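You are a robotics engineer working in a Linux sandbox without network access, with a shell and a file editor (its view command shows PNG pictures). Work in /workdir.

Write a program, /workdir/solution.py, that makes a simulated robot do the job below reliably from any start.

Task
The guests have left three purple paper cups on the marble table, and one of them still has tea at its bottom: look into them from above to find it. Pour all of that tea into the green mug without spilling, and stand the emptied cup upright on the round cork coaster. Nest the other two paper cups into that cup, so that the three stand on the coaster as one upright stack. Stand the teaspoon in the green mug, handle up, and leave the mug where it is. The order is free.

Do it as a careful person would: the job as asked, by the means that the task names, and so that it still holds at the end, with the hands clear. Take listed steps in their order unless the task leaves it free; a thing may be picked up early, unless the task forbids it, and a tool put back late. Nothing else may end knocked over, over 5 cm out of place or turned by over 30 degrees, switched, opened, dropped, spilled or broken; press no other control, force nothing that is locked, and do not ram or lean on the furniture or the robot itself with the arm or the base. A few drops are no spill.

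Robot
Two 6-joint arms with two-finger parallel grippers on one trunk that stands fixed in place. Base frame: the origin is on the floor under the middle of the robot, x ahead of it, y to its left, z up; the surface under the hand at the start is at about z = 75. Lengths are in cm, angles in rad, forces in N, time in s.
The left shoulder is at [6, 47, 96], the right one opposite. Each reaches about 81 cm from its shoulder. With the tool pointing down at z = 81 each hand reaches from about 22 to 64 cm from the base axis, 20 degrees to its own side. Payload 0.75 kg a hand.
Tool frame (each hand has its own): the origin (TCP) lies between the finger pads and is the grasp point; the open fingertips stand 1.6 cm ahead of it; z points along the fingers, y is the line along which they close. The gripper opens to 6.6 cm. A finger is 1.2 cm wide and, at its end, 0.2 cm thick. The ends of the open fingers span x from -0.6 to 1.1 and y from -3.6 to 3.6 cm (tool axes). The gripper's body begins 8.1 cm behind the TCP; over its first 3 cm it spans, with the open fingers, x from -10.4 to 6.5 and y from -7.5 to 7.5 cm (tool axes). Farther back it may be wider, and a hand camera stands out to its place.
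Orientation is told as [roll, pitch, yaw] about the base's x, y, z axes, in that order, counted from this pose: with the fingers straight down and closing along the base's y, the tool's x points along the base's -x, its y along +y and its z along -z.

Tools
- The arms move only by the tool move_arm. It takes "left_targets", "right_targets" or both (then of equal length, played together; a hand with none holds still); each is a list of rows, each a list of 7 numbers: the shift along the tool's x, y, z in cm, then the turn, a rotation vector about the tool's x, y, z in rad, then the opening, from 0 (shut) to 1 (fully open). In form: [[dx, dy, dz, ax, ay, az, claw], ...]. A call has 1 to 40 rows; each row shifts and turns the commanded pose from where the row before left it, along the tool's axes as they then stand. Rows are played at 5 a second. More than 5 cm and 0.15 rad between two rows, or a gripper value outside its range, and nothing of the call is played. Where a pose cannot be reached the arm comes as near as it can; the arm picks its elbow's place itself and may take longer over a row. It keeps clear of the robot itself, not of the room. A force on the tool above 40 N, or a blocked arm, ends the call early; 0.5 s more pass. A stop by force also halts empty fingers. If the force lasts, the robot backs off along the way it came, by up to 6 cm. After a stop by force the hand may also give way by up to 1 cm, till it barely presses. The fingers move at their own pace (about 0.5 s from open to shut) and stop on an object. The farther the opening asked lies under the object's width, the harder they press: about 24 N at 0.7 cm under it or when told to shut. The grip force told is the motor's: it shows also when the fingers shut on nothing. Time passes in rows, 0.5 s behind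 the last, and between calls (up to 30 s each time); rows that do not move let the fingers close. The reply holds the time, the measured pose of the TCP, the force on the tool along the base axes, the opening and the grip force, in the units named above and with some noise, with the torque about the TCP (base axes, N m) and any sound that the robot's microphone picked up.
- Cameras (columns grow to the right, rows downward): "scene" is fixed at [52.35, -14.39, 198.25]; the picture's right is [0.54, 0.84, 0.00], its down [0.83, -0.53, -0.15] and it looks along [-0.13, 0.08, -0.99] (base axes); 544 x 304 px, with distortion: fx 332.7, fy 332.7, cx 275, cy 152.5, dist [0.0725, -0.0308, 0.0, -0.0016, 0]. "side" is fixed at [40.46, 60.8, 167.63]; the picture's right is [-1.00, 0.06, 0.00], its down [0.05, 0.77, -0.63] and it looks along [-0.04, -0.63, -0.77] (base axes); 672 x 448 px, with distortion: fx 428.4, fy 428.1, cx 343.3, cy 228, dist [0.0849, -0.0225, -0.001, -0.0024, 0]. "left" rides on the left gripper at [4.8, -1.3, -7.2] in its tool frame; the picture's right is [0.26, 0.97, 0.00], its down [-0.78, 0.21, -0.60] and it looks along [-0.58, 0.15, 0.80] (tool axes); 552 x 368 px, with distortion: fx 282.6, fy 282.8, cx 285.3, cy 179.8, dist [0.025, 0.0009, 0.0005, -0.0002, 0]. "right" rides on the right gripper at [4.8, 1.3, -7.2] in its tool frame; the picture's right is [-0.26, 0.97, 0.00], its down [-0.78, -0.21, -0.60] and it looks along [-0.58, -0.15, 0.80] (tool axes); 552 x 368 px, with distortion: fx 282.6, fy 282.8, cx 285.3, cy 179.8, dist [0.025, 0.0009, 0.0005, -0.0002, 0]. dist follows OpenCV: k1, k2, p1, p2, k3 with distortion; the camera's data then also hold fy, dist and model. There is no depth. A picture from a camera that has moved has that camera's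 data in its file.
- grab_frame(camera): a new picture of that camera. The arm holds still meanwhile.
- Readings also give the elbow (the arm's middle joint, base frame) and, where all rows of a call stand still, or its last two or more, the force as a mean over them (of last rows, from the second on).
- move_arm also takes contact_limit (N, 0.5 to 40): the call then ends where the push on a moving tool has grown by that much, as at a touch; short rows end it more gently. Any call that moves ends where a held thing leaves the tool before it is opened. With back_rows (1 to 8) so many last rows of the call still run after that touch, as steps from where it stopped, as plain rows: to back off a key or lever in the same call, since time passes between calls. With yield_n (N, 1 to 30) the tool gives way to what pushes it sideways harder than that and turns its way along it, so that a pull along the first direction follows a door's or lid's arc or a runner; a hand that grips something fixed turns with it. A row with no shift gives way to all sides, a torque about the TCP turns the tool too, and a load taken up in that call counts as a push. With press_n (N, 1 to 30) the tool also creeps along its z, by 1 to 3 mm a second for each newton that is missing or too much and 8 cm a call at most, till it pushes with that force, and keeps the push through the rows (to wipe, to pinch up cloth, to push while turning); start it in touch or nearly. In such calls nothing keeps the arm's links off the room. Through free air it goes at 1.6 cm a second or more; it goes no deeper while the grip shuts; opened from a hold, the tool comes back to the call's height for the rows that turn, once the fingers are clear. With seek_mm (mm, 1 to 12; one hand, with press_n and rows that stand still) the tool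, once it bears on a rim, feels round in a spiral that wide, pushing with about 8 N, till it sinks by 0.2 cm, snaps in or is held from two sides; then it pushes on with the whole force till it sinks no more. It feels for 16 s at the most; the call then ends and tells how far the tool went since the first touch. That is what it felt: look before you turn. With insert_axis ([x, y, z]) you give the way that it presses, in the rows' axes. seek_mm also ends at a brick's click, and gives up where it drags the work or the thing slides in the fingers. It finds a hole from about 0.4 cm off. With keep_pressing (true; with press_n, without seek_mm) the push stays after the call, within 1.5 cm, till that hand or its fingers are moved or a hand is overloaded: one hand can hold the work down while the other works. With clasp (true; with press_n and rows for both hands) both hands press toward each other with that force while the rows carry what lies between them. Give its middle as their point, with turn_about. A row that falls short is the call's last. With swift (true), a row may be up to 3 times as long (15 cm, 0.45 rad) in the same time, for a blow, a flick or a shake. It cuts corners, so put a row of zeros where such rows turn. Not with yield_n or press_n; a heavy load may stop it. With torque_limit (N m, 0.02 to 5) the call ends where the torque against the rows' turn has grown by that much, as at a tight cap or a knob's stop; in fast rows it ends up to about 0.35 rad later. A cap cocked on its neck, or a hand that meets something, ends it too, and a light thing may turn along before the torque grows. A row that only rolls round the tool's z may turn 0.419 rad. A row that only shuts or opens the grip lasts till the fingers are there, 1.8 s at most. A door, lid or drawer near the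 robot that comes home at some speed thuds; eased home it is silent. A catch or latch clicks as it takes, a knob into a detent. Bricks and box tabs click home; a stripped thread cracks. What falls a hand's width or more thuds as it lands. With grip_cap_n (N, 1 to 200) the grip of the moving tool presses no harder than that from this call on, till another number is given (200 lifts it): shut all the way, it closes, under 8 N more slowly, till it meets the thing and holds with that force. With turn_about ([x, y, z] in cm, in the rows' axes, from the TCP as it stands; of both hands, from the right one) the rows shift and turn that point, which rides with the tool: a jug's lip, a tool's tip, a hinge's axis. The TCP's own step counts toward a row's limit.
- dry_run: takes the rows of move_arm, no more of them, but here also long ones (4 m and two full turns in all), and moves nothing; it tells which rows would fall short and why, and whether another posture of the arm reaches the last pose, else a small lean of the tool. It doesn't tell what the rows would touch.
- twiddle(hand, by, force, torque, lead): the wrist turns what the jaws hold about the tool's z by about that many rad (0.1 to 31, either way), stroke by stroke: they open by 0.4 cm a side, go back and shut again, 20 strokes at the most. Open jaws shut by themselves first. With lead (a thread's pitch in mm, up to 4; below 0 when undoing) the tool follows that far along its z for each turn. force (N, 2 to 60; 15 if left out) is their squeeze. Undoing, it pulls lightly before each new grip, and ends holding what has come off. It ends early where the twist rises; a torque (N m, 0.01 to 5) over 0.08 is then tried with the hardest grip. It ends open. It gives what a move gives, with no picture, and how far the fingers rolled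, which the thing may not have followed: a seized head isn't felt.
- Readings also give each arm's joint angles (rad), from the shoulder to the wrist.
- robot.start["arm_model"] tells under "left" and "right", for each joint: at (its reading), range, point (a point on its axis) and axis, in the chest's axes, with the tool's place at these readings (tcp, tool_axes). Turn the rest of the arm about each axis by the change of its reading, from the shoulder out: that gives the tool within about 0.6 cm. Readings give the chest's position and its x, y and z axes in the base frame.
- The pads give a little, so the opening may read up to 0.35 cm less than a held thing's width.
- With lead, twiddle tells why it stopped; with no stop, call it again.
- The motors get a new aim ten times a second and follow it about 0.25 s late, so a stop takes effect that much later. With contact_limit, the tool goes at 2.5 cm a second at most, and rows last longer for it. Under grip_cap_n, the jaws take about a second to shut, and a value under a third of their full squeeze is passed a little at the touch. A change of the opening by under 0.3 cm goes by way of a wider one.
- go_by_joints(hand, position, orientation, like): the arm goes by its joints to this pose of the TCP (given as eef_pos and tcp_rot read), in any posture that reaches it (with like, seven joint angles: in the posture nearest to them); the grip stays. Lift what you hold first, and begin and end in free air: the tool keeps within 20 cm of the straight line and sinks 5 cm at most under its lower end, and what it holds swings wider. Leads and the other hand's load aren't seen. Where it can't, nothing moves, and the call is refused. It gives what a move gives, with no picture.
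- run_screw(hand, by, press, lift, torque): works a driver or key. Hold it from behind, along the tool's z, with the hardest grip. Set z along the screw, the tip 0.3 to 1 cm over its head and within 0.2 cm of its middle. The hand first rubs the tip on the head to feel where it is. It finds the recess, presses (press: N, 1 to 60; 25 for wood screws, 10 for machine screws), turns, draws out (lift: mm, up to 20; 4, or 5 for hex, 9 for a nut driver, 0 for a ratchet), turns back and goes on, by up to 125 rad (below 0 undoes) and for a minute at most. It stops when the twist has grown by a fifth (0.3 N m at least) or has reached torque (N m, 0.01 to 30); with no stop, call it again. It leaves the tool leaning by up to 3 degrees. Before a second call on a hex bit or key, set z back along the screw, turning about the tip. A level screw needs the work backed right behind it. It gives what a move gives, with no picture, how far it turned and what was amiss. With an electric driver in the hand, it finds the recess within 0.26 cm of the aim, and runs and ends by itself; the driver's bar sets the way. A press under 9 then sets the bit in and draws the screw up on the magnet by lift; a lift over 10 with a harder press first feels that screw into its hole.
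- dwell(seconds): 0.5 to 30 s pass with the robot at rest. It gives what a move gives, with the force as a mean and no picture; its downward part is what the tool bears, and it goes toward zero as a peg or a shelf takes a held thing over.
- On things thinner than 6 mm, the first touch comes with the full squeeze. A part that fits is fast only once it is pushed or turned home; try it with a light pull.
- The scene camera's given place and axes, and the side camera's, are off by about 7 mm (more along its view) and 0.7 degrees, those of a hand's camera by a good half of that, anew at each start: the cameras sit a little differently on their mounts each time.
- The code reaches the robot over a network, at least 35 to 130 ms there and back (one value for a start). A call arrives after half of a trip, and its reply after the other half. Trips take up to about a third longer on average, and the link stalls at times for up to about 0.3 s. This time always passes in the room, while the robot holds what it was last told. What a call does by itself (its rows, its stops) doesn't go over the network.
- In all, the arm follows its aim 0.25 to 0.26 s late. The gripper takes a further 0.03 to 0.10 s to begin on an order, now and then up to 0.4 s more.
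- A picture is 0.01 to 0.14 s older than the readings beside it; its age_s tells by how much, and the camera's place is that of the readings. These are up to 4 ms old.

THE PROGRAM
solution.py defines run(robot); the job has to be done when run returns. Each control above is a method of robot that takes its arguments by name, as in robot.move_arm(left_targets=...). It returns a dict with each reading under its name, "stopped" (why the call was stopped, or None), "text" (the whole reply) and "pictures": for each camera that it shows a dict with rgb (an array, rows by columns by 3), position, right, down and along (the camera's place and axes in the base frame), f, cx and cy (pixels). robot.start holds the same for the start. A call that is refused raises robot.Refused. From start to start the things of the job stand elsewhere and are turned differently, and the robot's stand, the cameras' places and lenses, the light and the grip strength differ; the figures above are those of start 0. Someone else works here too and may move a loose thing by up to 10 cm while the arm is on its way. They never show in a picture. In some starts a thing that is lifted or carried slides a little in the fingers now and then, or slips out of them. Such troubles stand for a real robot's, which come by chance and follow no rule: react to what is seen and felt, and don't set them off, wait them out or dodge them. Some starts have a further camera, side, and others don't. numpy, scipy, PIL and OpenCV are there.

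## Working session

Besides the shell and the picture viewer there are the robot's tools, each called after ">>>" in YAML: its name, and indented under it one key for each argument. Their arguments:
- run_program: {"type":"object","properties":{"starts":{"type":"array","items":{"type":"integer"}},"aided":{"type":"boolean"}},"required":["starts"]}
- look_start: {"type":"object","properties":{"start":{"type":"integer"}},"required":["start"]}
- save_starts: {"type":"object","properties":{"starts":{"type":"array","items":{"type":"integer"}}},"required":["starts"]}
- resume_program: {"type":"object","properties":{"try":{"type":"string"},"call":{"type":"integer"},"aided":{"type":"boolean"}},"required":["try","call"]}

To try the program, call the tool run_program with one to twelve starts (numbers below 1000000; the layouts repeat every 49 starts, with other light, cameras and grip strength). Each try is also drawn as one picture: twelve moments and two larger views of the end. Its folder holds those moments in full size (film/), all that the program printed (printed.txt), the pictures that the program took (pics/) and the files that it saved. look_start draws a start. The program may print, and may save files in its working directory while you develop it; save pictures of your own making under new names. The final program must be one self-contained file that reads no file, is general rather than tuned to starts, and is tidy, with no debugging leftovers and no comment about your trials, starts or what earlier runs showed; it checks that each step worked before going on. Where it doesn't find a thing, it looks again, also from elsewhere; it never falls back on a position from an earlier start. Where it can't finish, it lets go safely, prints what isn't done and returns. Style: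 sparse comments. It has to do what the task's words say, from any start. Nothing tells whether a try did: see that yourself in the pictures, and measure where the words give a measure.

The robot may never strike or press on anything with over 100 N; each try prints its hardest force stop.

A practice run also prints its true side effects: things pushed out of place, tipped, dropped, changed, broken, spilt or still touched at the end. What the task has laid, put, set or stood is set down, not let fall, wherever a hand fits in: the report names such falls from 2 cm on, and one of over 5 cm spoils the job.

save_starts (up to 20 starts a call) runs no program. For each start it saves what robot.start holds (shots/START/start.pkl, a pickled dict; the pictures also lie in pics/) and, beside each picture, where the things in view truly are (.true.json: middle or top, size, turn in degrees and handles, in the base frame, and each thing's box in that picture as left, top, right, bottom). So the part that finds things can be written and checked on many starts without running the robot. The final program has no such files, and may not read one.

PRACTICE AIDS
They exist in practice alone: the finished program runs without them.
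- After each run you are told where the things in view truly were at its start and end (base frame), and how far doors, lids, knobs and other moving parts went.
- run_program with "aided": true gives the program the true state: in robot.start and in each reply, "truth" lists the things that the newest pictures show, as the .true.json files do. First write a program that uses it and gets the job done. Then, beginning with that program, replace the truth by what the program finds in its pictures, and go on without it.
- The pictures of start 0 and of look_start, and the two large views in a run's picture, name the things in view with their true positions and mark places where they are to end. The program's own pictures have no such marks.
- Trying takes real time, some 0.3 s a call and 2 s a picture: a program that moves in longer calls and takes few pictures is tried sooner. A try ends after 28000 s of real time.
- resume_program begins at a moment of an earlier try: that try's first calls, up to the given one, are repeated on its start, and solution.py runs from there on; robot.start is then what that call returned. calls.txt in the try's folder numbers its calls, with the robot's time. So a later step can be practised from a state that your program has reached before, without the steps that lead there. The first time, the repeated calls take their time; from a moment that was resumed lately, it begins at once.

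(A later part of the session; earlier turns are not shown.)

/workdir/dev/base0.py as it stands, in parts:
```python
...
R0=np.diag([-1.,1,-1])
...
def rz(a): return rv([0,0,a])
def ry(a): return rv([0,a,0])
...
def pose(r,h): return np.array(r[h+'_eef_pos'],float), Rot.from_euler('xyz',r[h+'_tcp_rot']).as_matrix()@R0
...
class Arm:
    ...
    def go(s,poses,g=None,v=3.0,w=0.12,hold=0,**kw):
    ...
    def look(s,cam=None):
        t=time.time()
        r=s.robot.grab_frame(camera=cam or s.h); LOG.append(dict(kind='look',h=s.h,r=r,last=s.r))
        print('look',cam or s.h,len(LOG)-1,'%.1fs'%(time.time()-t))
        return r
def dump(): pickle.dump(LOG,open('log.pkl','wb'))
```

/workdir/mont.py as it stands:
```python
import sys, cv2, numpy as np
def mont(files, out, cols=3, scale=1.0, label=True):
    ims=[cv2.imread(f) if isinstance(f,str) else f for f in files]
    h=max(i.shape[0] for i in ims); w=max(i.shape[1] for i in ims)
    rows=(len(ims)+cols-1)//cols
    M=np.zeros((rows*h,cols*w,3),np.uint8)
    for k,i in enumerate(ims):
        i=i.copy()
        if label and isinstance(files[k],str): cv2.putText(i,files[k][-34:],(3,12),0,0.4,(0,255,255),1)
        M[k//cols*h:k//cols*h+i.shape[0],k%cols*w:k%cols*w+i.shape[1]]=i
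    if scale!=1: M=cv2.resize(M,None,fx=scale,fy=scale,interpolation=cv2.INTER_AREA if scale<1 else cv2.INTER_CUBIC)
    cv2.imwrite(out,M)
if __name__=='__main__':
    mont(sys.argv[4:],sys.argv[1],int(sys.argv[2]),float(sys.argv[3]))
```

View /workdir/v/a.png

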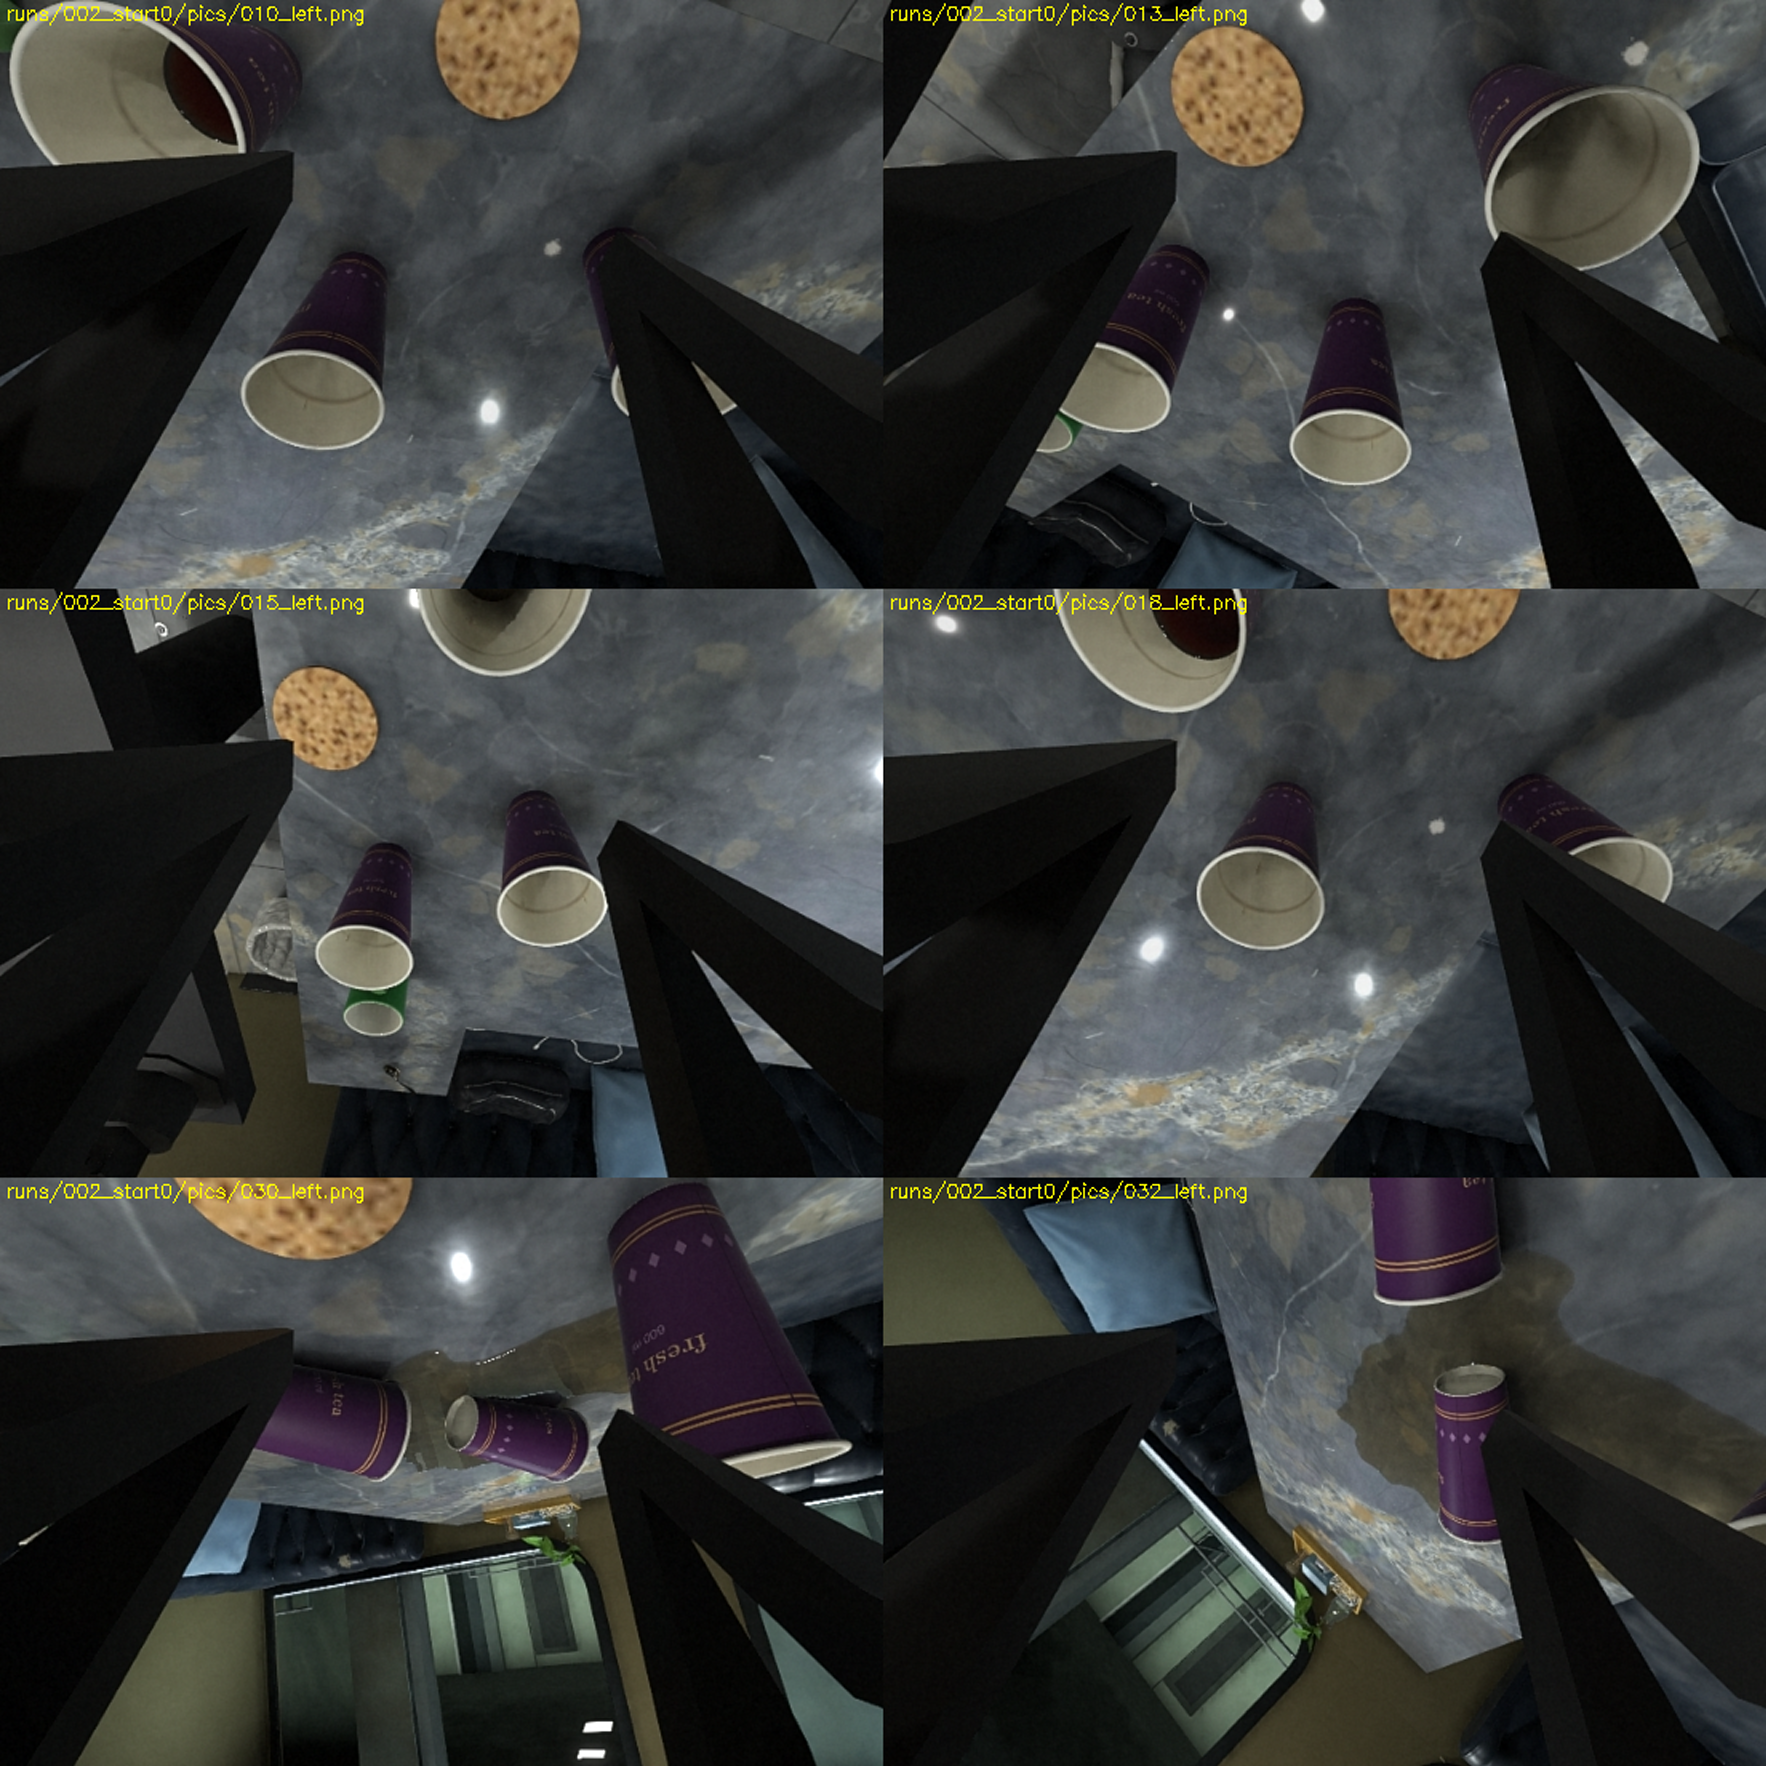

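```bash
cd /workdir; cat > dev/vis0.py <<'E'
import numpy as np, cv2, pickle, json, glob
from scipy.spatial.transform import Rotation as Rot
from scipy.optimize import least_squares
from scipy.ndimage import map_coordinates
def rv(v): return Rot.from_rotvec(v).as_matrix()
def lg(R): return Rot.from_matrix(R).as_rotvec()
class Cam:
    def __init__(s,p):
        s.p=np.array(p['position'],float); R=np.array([p['right'],p['down'],p['along']],float).T
        u,_,v=np.linalg.svd(R); s.R=u@v
        s.f=np.array([p['f'],p.get('fy',p['f'])]); s.c=np.array([p['cx'],p['cy']]); s.d=np.array(p.get('dist',np.zeros(5)),float); s.rgb=p['rgb']
    def proj(s,P,p=None,R=None):
        p=s.p if p is None else p; R=s.R if R is None else R
        q=(P-p)@R; z=np.maximum(q[...,2],0.5); x=q[...,0]/z; y=q[...,1]/z; r=np.minimum(x*x+y*y,3)
        k1,k2,p1,p2,k3=s.d; g=1+r*(k1+r*(k2+r*k3))
        return np.stack([x*g+2*p1*x*y+p2*(r+2*x*x),y*g+p1*(r+2*y*y)+2*p2*x*y],-1)*s.f+s.c
def circ(c,r,n=72):
    a=np.arange(n)*2*np.pi/n
    return np.array(c)+r*np.stack([np.cos(a),np.sin(a),0*a],-1)
def sil(c,r,b,eye,n=72):
    P=circ(c,r,n); out=(P-c)/r; t=np.cross([0,0,1],out); v=P-eye; m=np.cross(t,v); m/=np.linalg.norm(m,axis=1)[:,None]
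    m*=np.sign((m*out).sum())
    return P+b*m, m
def truth(i):
    seen={}
    for f in glob.glob(f'/workdir/shots/{i}/pics/*.true.json'):
        for t in json.load(open(f))['things']:
            if 'centre' in t: seen[(t['name'],tuple(t['centre']))]=t
    return list(seen.values())
SH={'used paper cup':(90.35,4.5,0.15),'mug':(84.3,3.7,0.2),'coaster':(75.3,4.8,0.25)}
E
cat > /tmp/a.py <<'E'
import sys; sys.path+=['dev','.']
from vis0 import *
from mont import mont
L=pickle.load(open('runs/002_start0/log.pkl','rb'))
ims=[]
cams=[(0,Cam(L[k]['r']['pictures']['left'])) for k in (6,10,12)]
for i in (1,2,3,4,5,6): cams.append((i,Cam(pickle.load(open(f'shots/{i}/start.pkl','rb'))['pictures']['left'])))
for i,c in cams:
    im=c.rgb[...,::-1].copy()
    for t in truth(i):
        if t['name'] in SH:
            z,r,b=SH[t['name']]; P,_=sil(np.array([*t['centre'][:2],z]),r,b,c.p)
            cv2.polylines(im,[(c.proj(P)*16).astype(np.int32)],True,(0,255,0),1,cv2.LINE_AA,4)
    ims.append(im)
mont(ims,'v/a.png',3)
E
python3 /tmp/a.py
```

```text
(no output)
```

View /workdir/v/a.png

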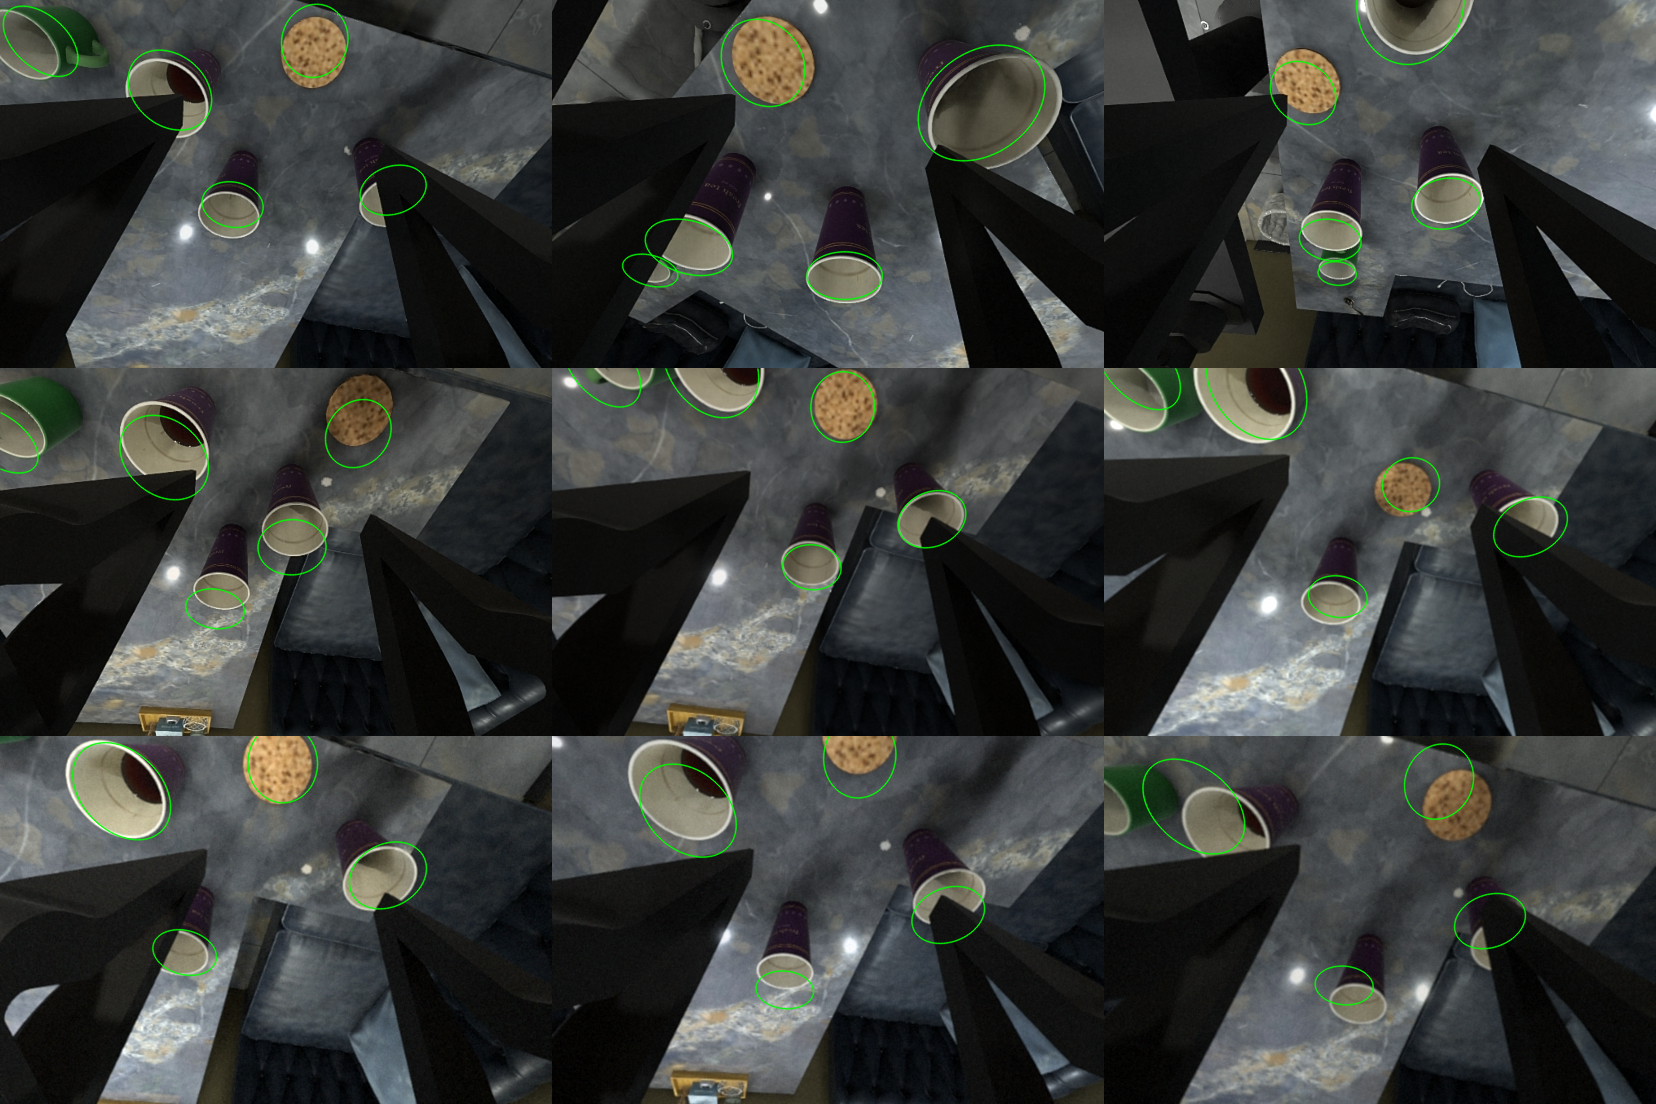

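```bash
cd /workdir; cat > dev/kin0.py <<'E'
LO=np.array([-3.0,-1.75,0.2,-2.95,0.25,-2.95]); HI=np.array([3.0,1.17,3.0,2.95,2.12,2.95])
def fk(h,q):
    s=1 if h=='right' else -1
    S=np.array([6,-47.*s,96]); A=rz(s*q[0]); E=S+A@ry(q[1])@[6,0,30]; B=A@ry(q[1]+q[2]); W=E+30*B[:,2]
    R=B@rz(s*q[3])@ry(q[4])@rz(s*q[5])
    return W+19.97*R[:,2],R,E,W
def ik(h,p,R):
    s=1 if h=='right' else -1
    d=p-19.97*R[:,2]-[6,-47.*s,96]; az=np.arctan2(d[1],d[0]); D=np.linalg.norm(d); U=np.hypot(6,30); o=np.arctan2(6,30)
    c=(D*D-U*U-900)/(60*U)
    if abs(c)>1: return None
    e=np.arccos(c); a=np.arctan2(np.hypot(d[0],d[1]),d[2])-np.arctan2(30*np.sin(e),U+30*c)
    M=(rz(az)@ry(a+e)).T@R
    q=np.array([s*az,a-o,e+o,s*np.arctan2(M[1,2],M[0,2]),np.arccos(np.clip(M[2,2],-1,1)),s*np.arctan2(M[2,1],-M[2,0])])
    return q if (q>LO).all() and (q<HI).all() else None
def joints(r,h): return np.delete(np.array(r[h+'_joint angles']),2)
BOX=np.array([[x,y,z] for x in(-10.4,6.5) for y in(-7.5,7.5) for z in(-8,-14)]+[[0,3.6,1.6],[0,-3.6,1.6]])
E
cat dev/base0.py dev/kin0.py > solution.py; cat >> solution.py <<'E'
def ok(h,q):
    p,R,E,W=fk(h,q); P=BOX@R.T+p
    return P[:,2].min()>94.5 and W[2]>99 and min(P[:,0].min(),W[0])>15 and np.hypot(W[0]-6,abs(W[1])-47)>18
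def line(h,a,b):
    n=int(np.abs(b-a).max()/0.07)+1
    return [a+(b-a)*(i+1)/n for i in range(n)]
def run(robot):
    try:
        rng=np.random.default_rng(1)
        A={h:Arm(robot,h) for h in('left','right')}
        T=[t for t in robot.start['truth'] if 'centre' in t and t['name']!='teaspoon']
        C=np.array([t['centre'] for t in T])
        A['right'].go([([30,-47,112],R0)])
        for k in range(6): A['right'].go([(A['right'].p+[0,0,-0.3],R0)])
        for k in range(6): A['right'].go([(A['right'].p+[0,0,0.3],R0)])
        for h,N in(('left',40),('right',20)):
            a=A[h]; q=ik(h,a.p,a.R)
            if q is None: q=joints(a.r,h)
            n=0
            for it in range(40000):
                R=rz(rng.uniform(-np.pi,np.pi))@ry(rng.uniform(0,1.7))@rz(rng.uniform(-np.pi,np.pi))@R0
                v=R@[-0.4,0.15 if h=='left' else -0.15,0.9]
                if v[2]>-0.45: continue
                p=C.mean(0)+rng.normal(0,3,3)-v*rng.uniform(32,55)-R@[4.8,0,-7.2]
                q2=ik(h,p,R)
                if q2 is None or not ok(h,q2): continue
                P=line(h,q,q2)
                if not all(ok(h,x) for x in P[3:]): continue
                r=a.go([fk(h,x)[:2] for x in P],v=4.5,w=0.14,hold=3)
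                if 'reach' in r['text'] or r['stopped']: print(r['text']); return
                a.look(); q=q2; n+=1
                if n>=N: break
            if h=='left':
                q2=ik(h,np.array([25,62,115]),R0); q1=q.copy(); q1[1]-=0.35
                a.go([fk(h,x)[:2] for x in line(h,q,q1)+line(h,q1,q2)],v=4.5,w=0.14); a.look('scene')
    finally: dump()
E
```

```text
(no output)
```

>>> run_program:
  starts: [0,6,10]
  aided: true

```text
start 0: the program ran to its end; ended at 438 s after 152 calls; force stops 0; side effects: none; picture: runs/003_start0/film.png
truly, at the start (base frame, cm): used paper cup middle [39.8, -1.3, 82.7], turned -71.0 degrees; mug middle [40.4, -18.5, 79.7], turned 87.0 degrees; coaster top [33.0, 15.1, 75.6], turned -134.0 degrees; used paper cup middle [55.4, 8.2, 82.7], turned 87.0 degrees; used paper cup middle [46.4, 30.4, 82.7], turned 56.0 degrees; cup far top [55.4, 8.2, 75.9], turned 87.0 degrees; teaspoon middle [45.4, -54.3, 75.7], turned 117.0 degrees; mug green top [40.3, -20.3, 75.7], turned 87.0 degrees; coaster middle [33.0, 15.1, 75.3], turned -134.0 degrees
truly, at the end (base frame, cm): used paper cup middle [39.8, -1.3, 82.7], turned -71.0 degrees; mug middle [40.4, -18.5, 79.7], turned 87.0 degrees; coaster top [33.0, 15.1, 75.6], turned -134.0 degrees; used paper cup middle [55.4, 8.2, 82.7], turned 87.0 degrees; used paper cup middle [46.4, 30.4, 82.7], turned 56.0 degrees; cup far top [55.4, 8.2, 75.9], turned 87.0 degrees; teaspoon middle [45.4, -54.3, 75.7], turned 117.0 degrees; mug green top [40.3, -20.3, 75.7], turned 87.0 degrees
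  0.2] F [1.4, 1.8, 6.2] open 6.6 0.0 q [1.082, 0.433, 0.0, 1.246, -0.213, 1.278, -0.824] None [] 1.6s
look right 127 0.9s
right t 384.9 cmd [ 37.    -7.78 117.95] err [-0.02  0.58 -1.63] [-1.5  1.2 -0. ] F [-0.1, 0.9, -7.9] open 6.6 0.0 q [1.018, 0.305, 0.0, 0.883, -0.278, 1.548, -2.276] None [] 3.5s
look right 129 0.7s
right t 390.7 cmd [ 32.96 -19.5  102.9 ] err [ 0.08  0.13 -0.69] [-0.4  0.7  0.7] F [12.7, 9.4, 3.1] open 6.6 0.0 q [0.595, 0.007, 0.0, 1.745, 0.412, 1.292, -0.778] None [] 4.1s
look right 131 0.7s
right t 397.3 cmd [ 37.03 -11.75 120.46] err [-0.19 -0.33  0.23] [ 0.2  0.1 -0. ] F [-2.2, -3.3, -1.0] open 6.6 0.1 q [0.902, 0.024, 0.0, 1.18, -0.133, 1.3, -2.562] None [] 4.6s
look right 133 0.7s
right t 401.0 cmd [ 34.77 -22.87 119.09] err [ 0.29  0.32 -0.34] [0.  0.2 0.4] F [9.4, 10.3, 8.5] open 6.6 0.1 q [0.759, -0.176, 0.0, 1.412, -0.115, 1.438, -1.82] None [] 2.3s
look right 135 0.9s
right t 403.7 cmd [ 43.21 -16.68 114.64] err [-0.25 -0.24  0.21] [ 0.2 -0.1  0. ] F [-4.9, -3.3, -1.5] open 6.6 0.0 q [0.67, 0.131, 0.0, 1.18, 0.033, 1.372, -2.18] None [] 2.3s
look right 137 0.7s
right t 409.7 cmd [ 28.9  -11.13 106.63] err [0.16 0.04 0.05] [ 0.1 -0.1  0.1] F [4.5, 7.3, 4.4] open 6.6 0.1 q [1.021, 0.112, 0.0, 1.421, -0.045, 1.436, -0.654] None [] 3.5s
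look right 139 1.2s
right t 413.7 cmd [ 44.06 -15.38  97.11] err [-0.1   0.05  0.72] [ 0.3 -0.4  0.2] F [1.1, 1.6, 6.1] open 6.6 0.0 q [0.508, 0.321, 0.0, 1.506, 0.538, 1.124, -1.503] None [] 3.1s
look right 141 0.6s
right t 417.7 cmd [ 40.4   -7.12 100.42] err [-0.09 -0.07  0.44] [ 0.4 -0.2  0.2] F [-7.1, -8.6, -1.6] open 6.6 0.1 q [0.784, 0.464, 0.0, 1.11, 0.204, 1.382, -0.623] None [] 3.2s
look right 143 0.6s
right t 423.4 cmd [ 42.22 -10.64 109.76] err [ 0.21  0.17 -1.52] [-1.   1.5 -0.2] F [8.3, 8.6, 0.7] open 6.6 0.1 q [0.848, 0.386, 0.0, 0.993, -0.161, 1.494, -2.066] None [] 4.3s
look right 145 0.8s
right t 425.7 cmd [ 42.75  -6.63 112.75] err [ 0.37  0.29 -1.46] [-1.   1.1 -0.2] F [16.1, 18.0, 9.2] open 6.6 0.0 q [0.88, 0.342, 0.0, 1.021, -0.143, 1.253, -2.356] None [] 1.9s
look right 147 0.6s
right t 431.7 cmd [ 34.54 -13.74 109.91] err [ 0.22  0.25 -0.83] [-0.7  0.4  0.5] F [12.8, 14.3, 6.7] open 6.6 0.0 q [0.831, 0.194, 0.0, 1.227, 0.068, 1.576, -0.826] None [] 4.1s
look right 149 0.6s
right t 437.5 cmd [ 52.16 -21.91 103.88] err [-0.09  0.    0.24] [ 0.4  0.  -0.1] F [-23.4, -8.6, -9.3] open 6.6 0.1 q [0.354, 0.564, 0.0, 0.859, 0.391, 1.649, -2.321] None [] 3.3s
look right 151 0.7s

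start 6: the program ran to its end; ended at 458 s after 156 calls; force stops 0; side effects: none; picture: runs/003_start6/film.png
truly, at the start (base frame, cm): used paper cup middle [39.9, 9.8, 82.7], turned -39.0 degrees; mug middle [44.1, -11.1, 79.7], turned -64.0 degrees; coaster top [33.3, 36.2, 75.6], turned -77.0 degrees; used paper cup middle [63.3, 29.0, 82.7], turned 94.0 degrees; used paper cup middle [45.5, 45.8, 82.7], turned -179.0 degrees; cup far top [63.3, 29.0, 75.9], turned 94.0 degrees; teaspoon middle [41.2, -39.9, 75.7], turned 179.0 degrees; mug green top [43.3, -9.5, 75.7], turned -64.0 degrees; coaster middle [33.3, 36.2, 75.3], turned -77.0 degrees
truly, at the end (base frame, cm): used paper cup middle [39.9, 9.8, 82.7], turned -39.0 degrees; mug middle [44.1, -11.1, 79.7], turned -64.0 degrees; coaster top [33.3, 36.2, 75.6], turned -77.0 degrees; used paper cup middle [63.3, 29.0, 82.7], turned 94.0 degrees; cup near top [39.9, 9.8, 75.9], turned -39.0 degrees; used paper cup middle [45.5, 45.8, 82.7], turned -179.0 degrees; cup far top [63.3, 29.0, 75.9], turned 94.0 degrees; teaspoon middle [41.2, -39.9, 75.7], turned 179.0 degrees; mug green top [43.3, -9.5, 75.7], turned -64.0 degrees
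 0. ] F [17.8, 17.4, 7.8] open 6.59 0.0 q [0.806, 0.506, 0.0, 0.805, 0.216, 1.592, -0.885] None [] 1.7s
look right 132 0.9s
right t 404.2 cmd [44.91 -2.11 99.9 ] err [ 0.09  0.06 -2.31] [-2.   1.1  0.1] F [17.1, 15.2, -0.6] open 6.59 0.1 q [0.726, 0.449, 0.0, 1.422, 0.668, 0.674, -2.653] None [] 5.1s
look right 134 0.6s
right t 412.9 cmd [ 31.82  -4.2  114.87] err [ 0.08 -0.03 -0.45] [-0.7 -0.2  0.2] F [-14.4, -21.5, -18.3] open 6.59 0.2 q [0.932, 0.543, 0.0, 0.506, 0.255, 1.916, -0.091] None [] 6.0s
look right 136 0.7s
right t 417.1 cmd [37.89 -6.04 99.26] err [ 0.1   0.01 -1.91] [-1.8  1.4  0.1] F [16.9, 11.6, -1.4] open 6.59 0.0 q [0.597, 0.452, 0.0, 1.508, 1.031, 1.19, -0.562] None [] 3.2s
look right 138 0.6s
right t 421.5 cmd [ 42.02  -8.96 110.35] err [ 0.26 -0.11 -0.39] [-0.7  0.1 -0.3] F [-21.9, -14.6, -11.6] open 6.59 0.0 q [0.597, 0.738, 0.0, 0.401, 0.634, 1.955, -0.138] None [] 3.2s
look right 140 0.8s
right t 425.1 cmd [38.52  5.57 98.46] err [ 0.27 -0.13 -2.86] [-2.4  1.1 -0.4] F [18.2, 25.9, 2.4] open 6.59 0.1 q [0.993, 0.703, 0.0, 0.904, 0.061, 1.127, -0.749] None [] 3.3s
look right 142 0.7s
right t 427.5 cmd [ 38.07   8.73 100.16] err [ 0.14 -0.22 -0.79] [-0.9  0.1 -0.4] F [-7.1, -14.8, -2.8] open 6.59 0.0 q [1.119, 0.864, 0.0, 0.501, -0.246, 1.361, -0.888] None [] 2.0s
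look right 144 0.6s
right t 434.3 cmd [ 45.86 -11.14 106.04] err [ 0.2   0.25 -1.72] [-1.6  0.8  0. ] F [14.3, 11.1, 1.9] open 6.59 0.0 q [0.642, 0.159, 0.0, 1.646, 0.461, 0.585, -2.822] None [] 4.3s
look right 146 0.6s
right t 443.0 cmd [ 26.16  -4.78 105.93] err [ 3.11 -0.28 -1.54] [ -2.2 -20.4  13.4] F [9.5, 11.0, 1.1] open 6.59 0.2 q [0.878, 0.021, 0.0, 1.813, 0.721, 0.742, -0.072] None [] 4.9s
right t 445.3 cmd [ 26.16  -4.78 105.93] err [ 0.38  0.14 -1.42] [-1.6  0.1 -0.1] F [9.6, 12.1, 1.7] open 6.59 0.0 q [0.913, 0.0, 0.0, 1.843, 0.77, 0.764, 0.337] None [] 1.5s
look right 149 0.8s
right t 452.1 cmd [ 40.16   0.89 105.76] err [ 0.13 -0.13 -0.59] [-0.8  0.1 -0.3] F [-2.7, -4.9, 0.3] open 6.59 0.1 q [1.026, 0.677, 0.0, 0.627, -0.23, 1.513, -1.571] None [] 5.0s
look right 151 0.7s
right t 456.1 cmd [ 38.74   4.65 100.58] err [ 0.05 -0.01 -0.85] [-1.1 -0.4  0.3] F [8.1, 9.2, 7.1] open 6.59 0.0 q [0.881, 0.677, 0.0, 0.857, 0.41, 1.232, -0.62] None [] 3.2s
look right 153 0.6s
right t 458.2 cmd [ 35.86  -2.93 102.78] err [ 0.4   0.15 -2.04] [-1.6  0.8 -0.5] F [15.7, 18.0, 3.4] open 6.59 0.1 q [0.888, 0.464, 0.0, 1.124, 0.229, 1.318, -0.689] None [] 1.9s
look right 155 0.8s

start 10: the program ran to its end; ended at 451 s after 153 calls; force stops 0; side effects: none; picture: runs/003_start10/film.png
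truly, at the start (base frame, cm): used paper cup middle [44.8, 2.2, 82.7], turned -62.0 degrees; mug middle [38.5, -19.3, 79.7], turned -22.0 degrees; coaster top [45.8, 20.7, 75.6], turned -173.0 degrees; used paper cup middle [63.6, 22.2, 82.7], turned -85.0 degrees; used paper cup middle [47.4, 41.3, 82.7], turned 17.0 degrees; cup far top [63.6, 22.2, 75.9], turned -85.0 degrees; teaspoon middle [43.0, -46.1, 75.7], turned 128.0 degrees; mug green top [36.8, -18.6, 75.7], turned -22.0 degrees; coaster middle [45.8, 20.7, 75.3], turned -173.0 degrees
truly, at the end (base frame, cm): used paper cup middle [44.8, 2.2, 82.7], turned -62.0 degrees; mug middle [38.5, -19.3, 79.7], turned -22.0 degrees; coaster top [45.8, 20.7, 75.6], turned -173.0 degrees; used paper cup middle [63.6, 22.2, 82.7], turned -85.0 degrees; cup near top [44.8, 2.2, 75.9], turned -62.0 degrees; used paper cup middle [47.4, 41.3, 82.7], turned 17.0 degrees; cup far top [63.6, 22.2, 75.9], turned -85.0 degrees; teaspoon middle [43.0, -46.1, 75.7], turned 128.0 degrees; mug green top [36.8, -18.6, 75.7], turned -22.0 degrees; coaster middle [45.8, 20.7, 75.3], turned -173.0 degrees
1.   0.6 -0.1] F [2.7, 5.0, -5.1] open 6.6 0.1 q [1.11, 0.258, 0.0, 1.684, -0.586, 0.606, -1.19] None [] 4.1s
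look right 128 0.8s
right t 404.8 cmd [ 36.21  -2.92 105.23] err [-0.15 -0.07 -1.42] [-1.5  0.8 -0.1] F [-0.2, -2.5, -9.6] open 6.6 0.0 q [1.114, 0.234, 0.0, 1.496, -0.508, 0.883, -1.831] None [] 2.6s
look right 130 0.6s
right t 407.9 cmd [ 39.79 -16.23 119.09] err [ 0.18  0.06 -1.06] [-0.9  1.3  0.2] F [4.7, 5.1, -1.8] open 6.6 0.1 q [0.792, 0.117, 0.0, 1.086, -0.129, 1.501, -1.794] None [] 2.1s
look right 132 0.6s
right t 410.9 cmd [ 48.23 -10.04 114.64] err [-0.27 -0.06  0.44] [0.5 0.  0.1] F [-9.5, -7.1, -4.6] open 6.6 0.0 q [0.716, 0.543, 0.0, 0.531, 0.016, 1.606, -2.131] None [] 2.3s
look right 134 0.6s
right t 416.4 cmd [ 33.92  -4.49 106.63] err [ 0.21  0.22 -1.09] [-1.2  0.8  0.2] F [10.5, 14.9, 4.3] open 6.6 0.0 q [1.005, 0.459, 0.0, 0.942, -0.04, 1.592, -0.679] None [] 3.5s
look right 136 0.7s
right t 419.8 cmd [49.08 -8.74 97.11] err [-0.07  0.05  1.  ] [ 0.6 -0.5  0.2] F [4.3, 3.4, 6.0] open 6.6 0.2 q [0.571, 0.602, 0.0, 1.038, 0.494, 1.251, -1.347] None [] 2.5s
look right 138 0.7s
right t 423.0 cmd [ 39.56  -7.1  109.91] err [ 0.18 -0.03 -1.15] [-0.8  1.4  0.2] F [-0.4, -1.1, -7.5] open 6.6 0.1 q [0.84, 0.592, 0.0, 0.606, 0.08, 1.812, -0.792] None [] 2.6s
look right 140 0.8s
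right t 428.2 cmd [ 29.08  -3.76 103.04] err [ 0.15  0.07 -0.74] [-0.8  0.4  0.1] F [10.7, 15.4, 3.6] open 6.6 0.0 q [1.035, 0.113, 0.0, 1.655, 0.148, 0.833, 0.49] None [] 3.7s
look right 142 0.7s
right t 435.6 cmd [ 44.67  -9.65 106.15] err [-0.29 -0.13  0.35] [0.4 0.1 0.2] F [-16.2, -11.5, -8.7] open 6.6 0.0 q [0.67, 0.316, 0.0, 1.215, 0.29, 1.185, -1.606] None [] 4.4s
look right 144 0.7s
right t 439.1 cmd [ 44.99 -14.52 107.94] err [-0.32 -0.05  0.45] [0.7 0.4 0.2] F [-21.2, -15.1, -13.7] open 6.6 0.0 q [0.632, 0.503, 0.0, 0.778, 0.173, 1.759, -0.857] None [] 2.0s
look right 146 0.6s
right t 441.8 cmd [ 47.14 -10.35 101.24] err [-0.05  0.04 -0.56] [-0.4  1.   0. ] F [16.0, 11.2, 6.2] open 6.6 0.0 q [0.618, 0.506, 0.0, 1.077, 0.321, 1.307, -1.206] None [] 1.5s
look right 148 0.6s
right t 444.0 cmd [ 42.11 -14.42 110.27] err [ 0.14  0.05 -1.28] [-0.5  1.7  0.2] F [4.0, 1.8, -6.1] open 6.6 0.0 q [0.62, 0.323, 0.0, 1.072, 0.281, 1.55, -1.082] None [] 1.3s
look right 150 0.6s
right t 450.8 cmd [ 47.71 -10.63  99.9 ] err [-0.15  0.14  0.22] [0.4 0.5 0.3] F [9.1, 5.2, 3.2] open 6.6 0.0 q [0.532, 0.321, 0.0, 1.56, 0.833, 0.777, -2.915] None [] 5.7s
look right 152 0.8s
```

```bash
cd /workdir; head -13 runs/003_start6/printed.txt | cut -c1-100; cat > /tmp/a.py <<'E'
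import sys; sys.path+=['dev','.']
exec(open('dev/base0.py').read()); exec(open('dev/kin0.py').read())
for st in (0,6,10):
    L=pickle.load(open(f'runs/003_start{st}/log.pkl','rb'))
    for h in('left','right'):
        E=[];D=[];F=[];prev=None;Q=[]
        for k,l in enumerate(L[:-1]):
            if l['kind']=='move' and L[k+1]['kind']=='look' and l['h']==h:
                q=ik(h,*l['cmd']); m=joints(l['r'],h)
                p,R=pose(l['r'],h); p2,R2,_,_=fk(h,m); F.append([*(p-p2),*np.degrees(lg(R@R2.T))])
                if prev is not None and q is not None: E.append(m-q); D.append(np.sign(q-prev)); Q.append(q)
                prev=q
        E=np.degrees(E);D=np.array(D)
        print(st,h,'fk err',np.abs(F).max(0).round(2))
        print('  +',[ '%.2f/%.2f'%(E[D[:,j]>0,j].mean(),E[D[:,j]>0,j].std()) for j in range(6)])
        print('  -',[ '%.2f/%.2f'%(E[D[:,j]<0,j].mean(),E[D[:,j]<0,j].std()) for j in range(6)])
E
python3 /tmp/a.py
```

```text
right t 1.0 cmd [ 30. -47. 112.] err [ 0.24 -0.06 -0.19] [ 0.   0.9 -0.2] F [11.7, 0.9, 9.2] open 6.
right t 1.7 cmd [ 30.  -47.  111.7] err [ 0.3  -0.06 -0.22] [ 0.   0.8 -0.2] F [11.3, 0.1, 9.3] open
right t 2.5 cmd [ 30.  -47.  111.4] err [ 0.25 -0.06 -0.2 ] [ 0.   0.9 -0.2] F [10.8, -0.5, 8.0] ope
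right t 3.2 cmd [ 30.  -47.  111.1] err [ 0.31 -0.07 -0.17] [ 0.   0.9 -0.2] F [11.1, -0.4, 8.6] ope
right t 4.0 cmd [ 30.  -47.  110.8] err [ 0.34 -0.07 -0.1 ] [ 0.   0.8 -0.2] F [10.8, 0.4, 9.5] open
right t 4.8 cmd [ 30.  -47.  110.5] err [ 0.27 -0.08 -0.15] [ 0.   0.8 -0.3] F [11.0, 1.0, 8.8] open
right t 5.5 cmd [ 30.  -47.  110.2] err [ 0.3  -0.06 -0.15] [ 0.1  0.9 -0.3] F [12.5, 0.7, 8.5] open
right t 6.2 cmd [ 30.  -47.  110.5] err [ 0.28 -0.05 -0.46] [ 0.1  0.9 -0.2] F [6.2, -2.1, -1.0] ope
right t 7.0 cmd [ 30.  -47.  110.8] err [ 0.14 -0.07 -0.62] [ 0.1  1.3 -0.2] F [-0.3, 0.4, -9.3] ope
right t 7.8 cmd [ 30.  -47.  111.1] err [ 0.11 -0.04 -0.61] [ 0.1  1.2 -0.2] F [-0.4, 0.0, -9.0] ope
right t 8.5 cmd [ 30.  -47.  111.4] err [ 0.12 -0.06 -0.58] [ 0.1  1.1 -0.2] F [-3.4, -0.6, -9.4] op
right t 9.3 cmd [ 30.  -47.  111.7] err [ 0.09 -0.05 -0.48] [ 0.1  1.  -0.2] F [-3.0, -0.7, -9.2] op
right t 10.0 cmd [ 30. -47. 112.] err [ 0.06 -0.03 -0.53] [ 0.1  0.9 -0.2] F [-4.3, -1.0, -9.8] open
0 left fk err [0.1  0.07 0.07 0.19 0.14 0.19]
  + ['-0.39/0.18', '-0.07/0.41', '-0.29/0.24', '0.44/0.34', '0.09/0.28', '-0.64/0.23']
  - ['-0.28/0.30', '1.35/0.26', '-0.06/0.60', '0.72/0.32', '0.31/0.30', '-0.22/0.32']
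0 right fk err [0.09 0.06 0.08 0.14 0.22 0.12]
  + ['-0.18/0.13', '-0.43/0.17', '-0.31/0.27', '0.12/0.17', '-0.07/0.22', '-0.45/0.17']
  - ['0.05/0.17', '1.00/0.55', '0.18/0.37', '0.09/0.16', '0.21/0.31', '0.06/0.23']
6 left fk err [0.1  0.08 0.07 0.18 0.15 0.15]
  + ['-0.14/0.18', '0.03/0.26', '0.05/0.29', '0.09/0.24', '-0.49/0.30', '-0.47/0.26']
  - ['-0.16/0.23', '1.34/0.48', '0.62/0.40', '0.35/0.31', '-0.06/0.25', '-0.03/0.33']
6 right fk err [0.08 0.08 0.09 0.16 0.18 0.19]
  + ['0.00/0.12', '0.39/0.31', '-0.24/0.25', '-0.96/0.18', '-0.13/0.38', '-0.09/0.24']
  - ['0.22/0.13', '2.02/0.50', '0.27/0.73', '-0.62/0.31', '0.05/0.25', '0.46/0.21']
10 left fk err [0.1  0.08 0.08 0.12 0.2  0.17]
  + ['-0.19/0.20', '-0.13/0.40', '-0.29/0.26', '0.31/0.23', '-0.12/0.43', '-0.45/0.46']
  - ['-0.22/0.33', '1.36/0.39', '0.30/0.71', '0.37/0.40', '0.19/0.25', '0.02/0.28']
10 right fk err [0.09 0.08 0.1  0.13 0.11 0.17]
  + ['-0.12/0.20', '-0.56/0.25', '-0.47/0.18', '0.25/0.19', '0.07/0.11', '-0.34/0.17']
  - ['-0.04/0.16', '1.12/0.26', '0.44/0.19', '0.46/0.25', '0.51/0.13', '-0.02/0.20']
```

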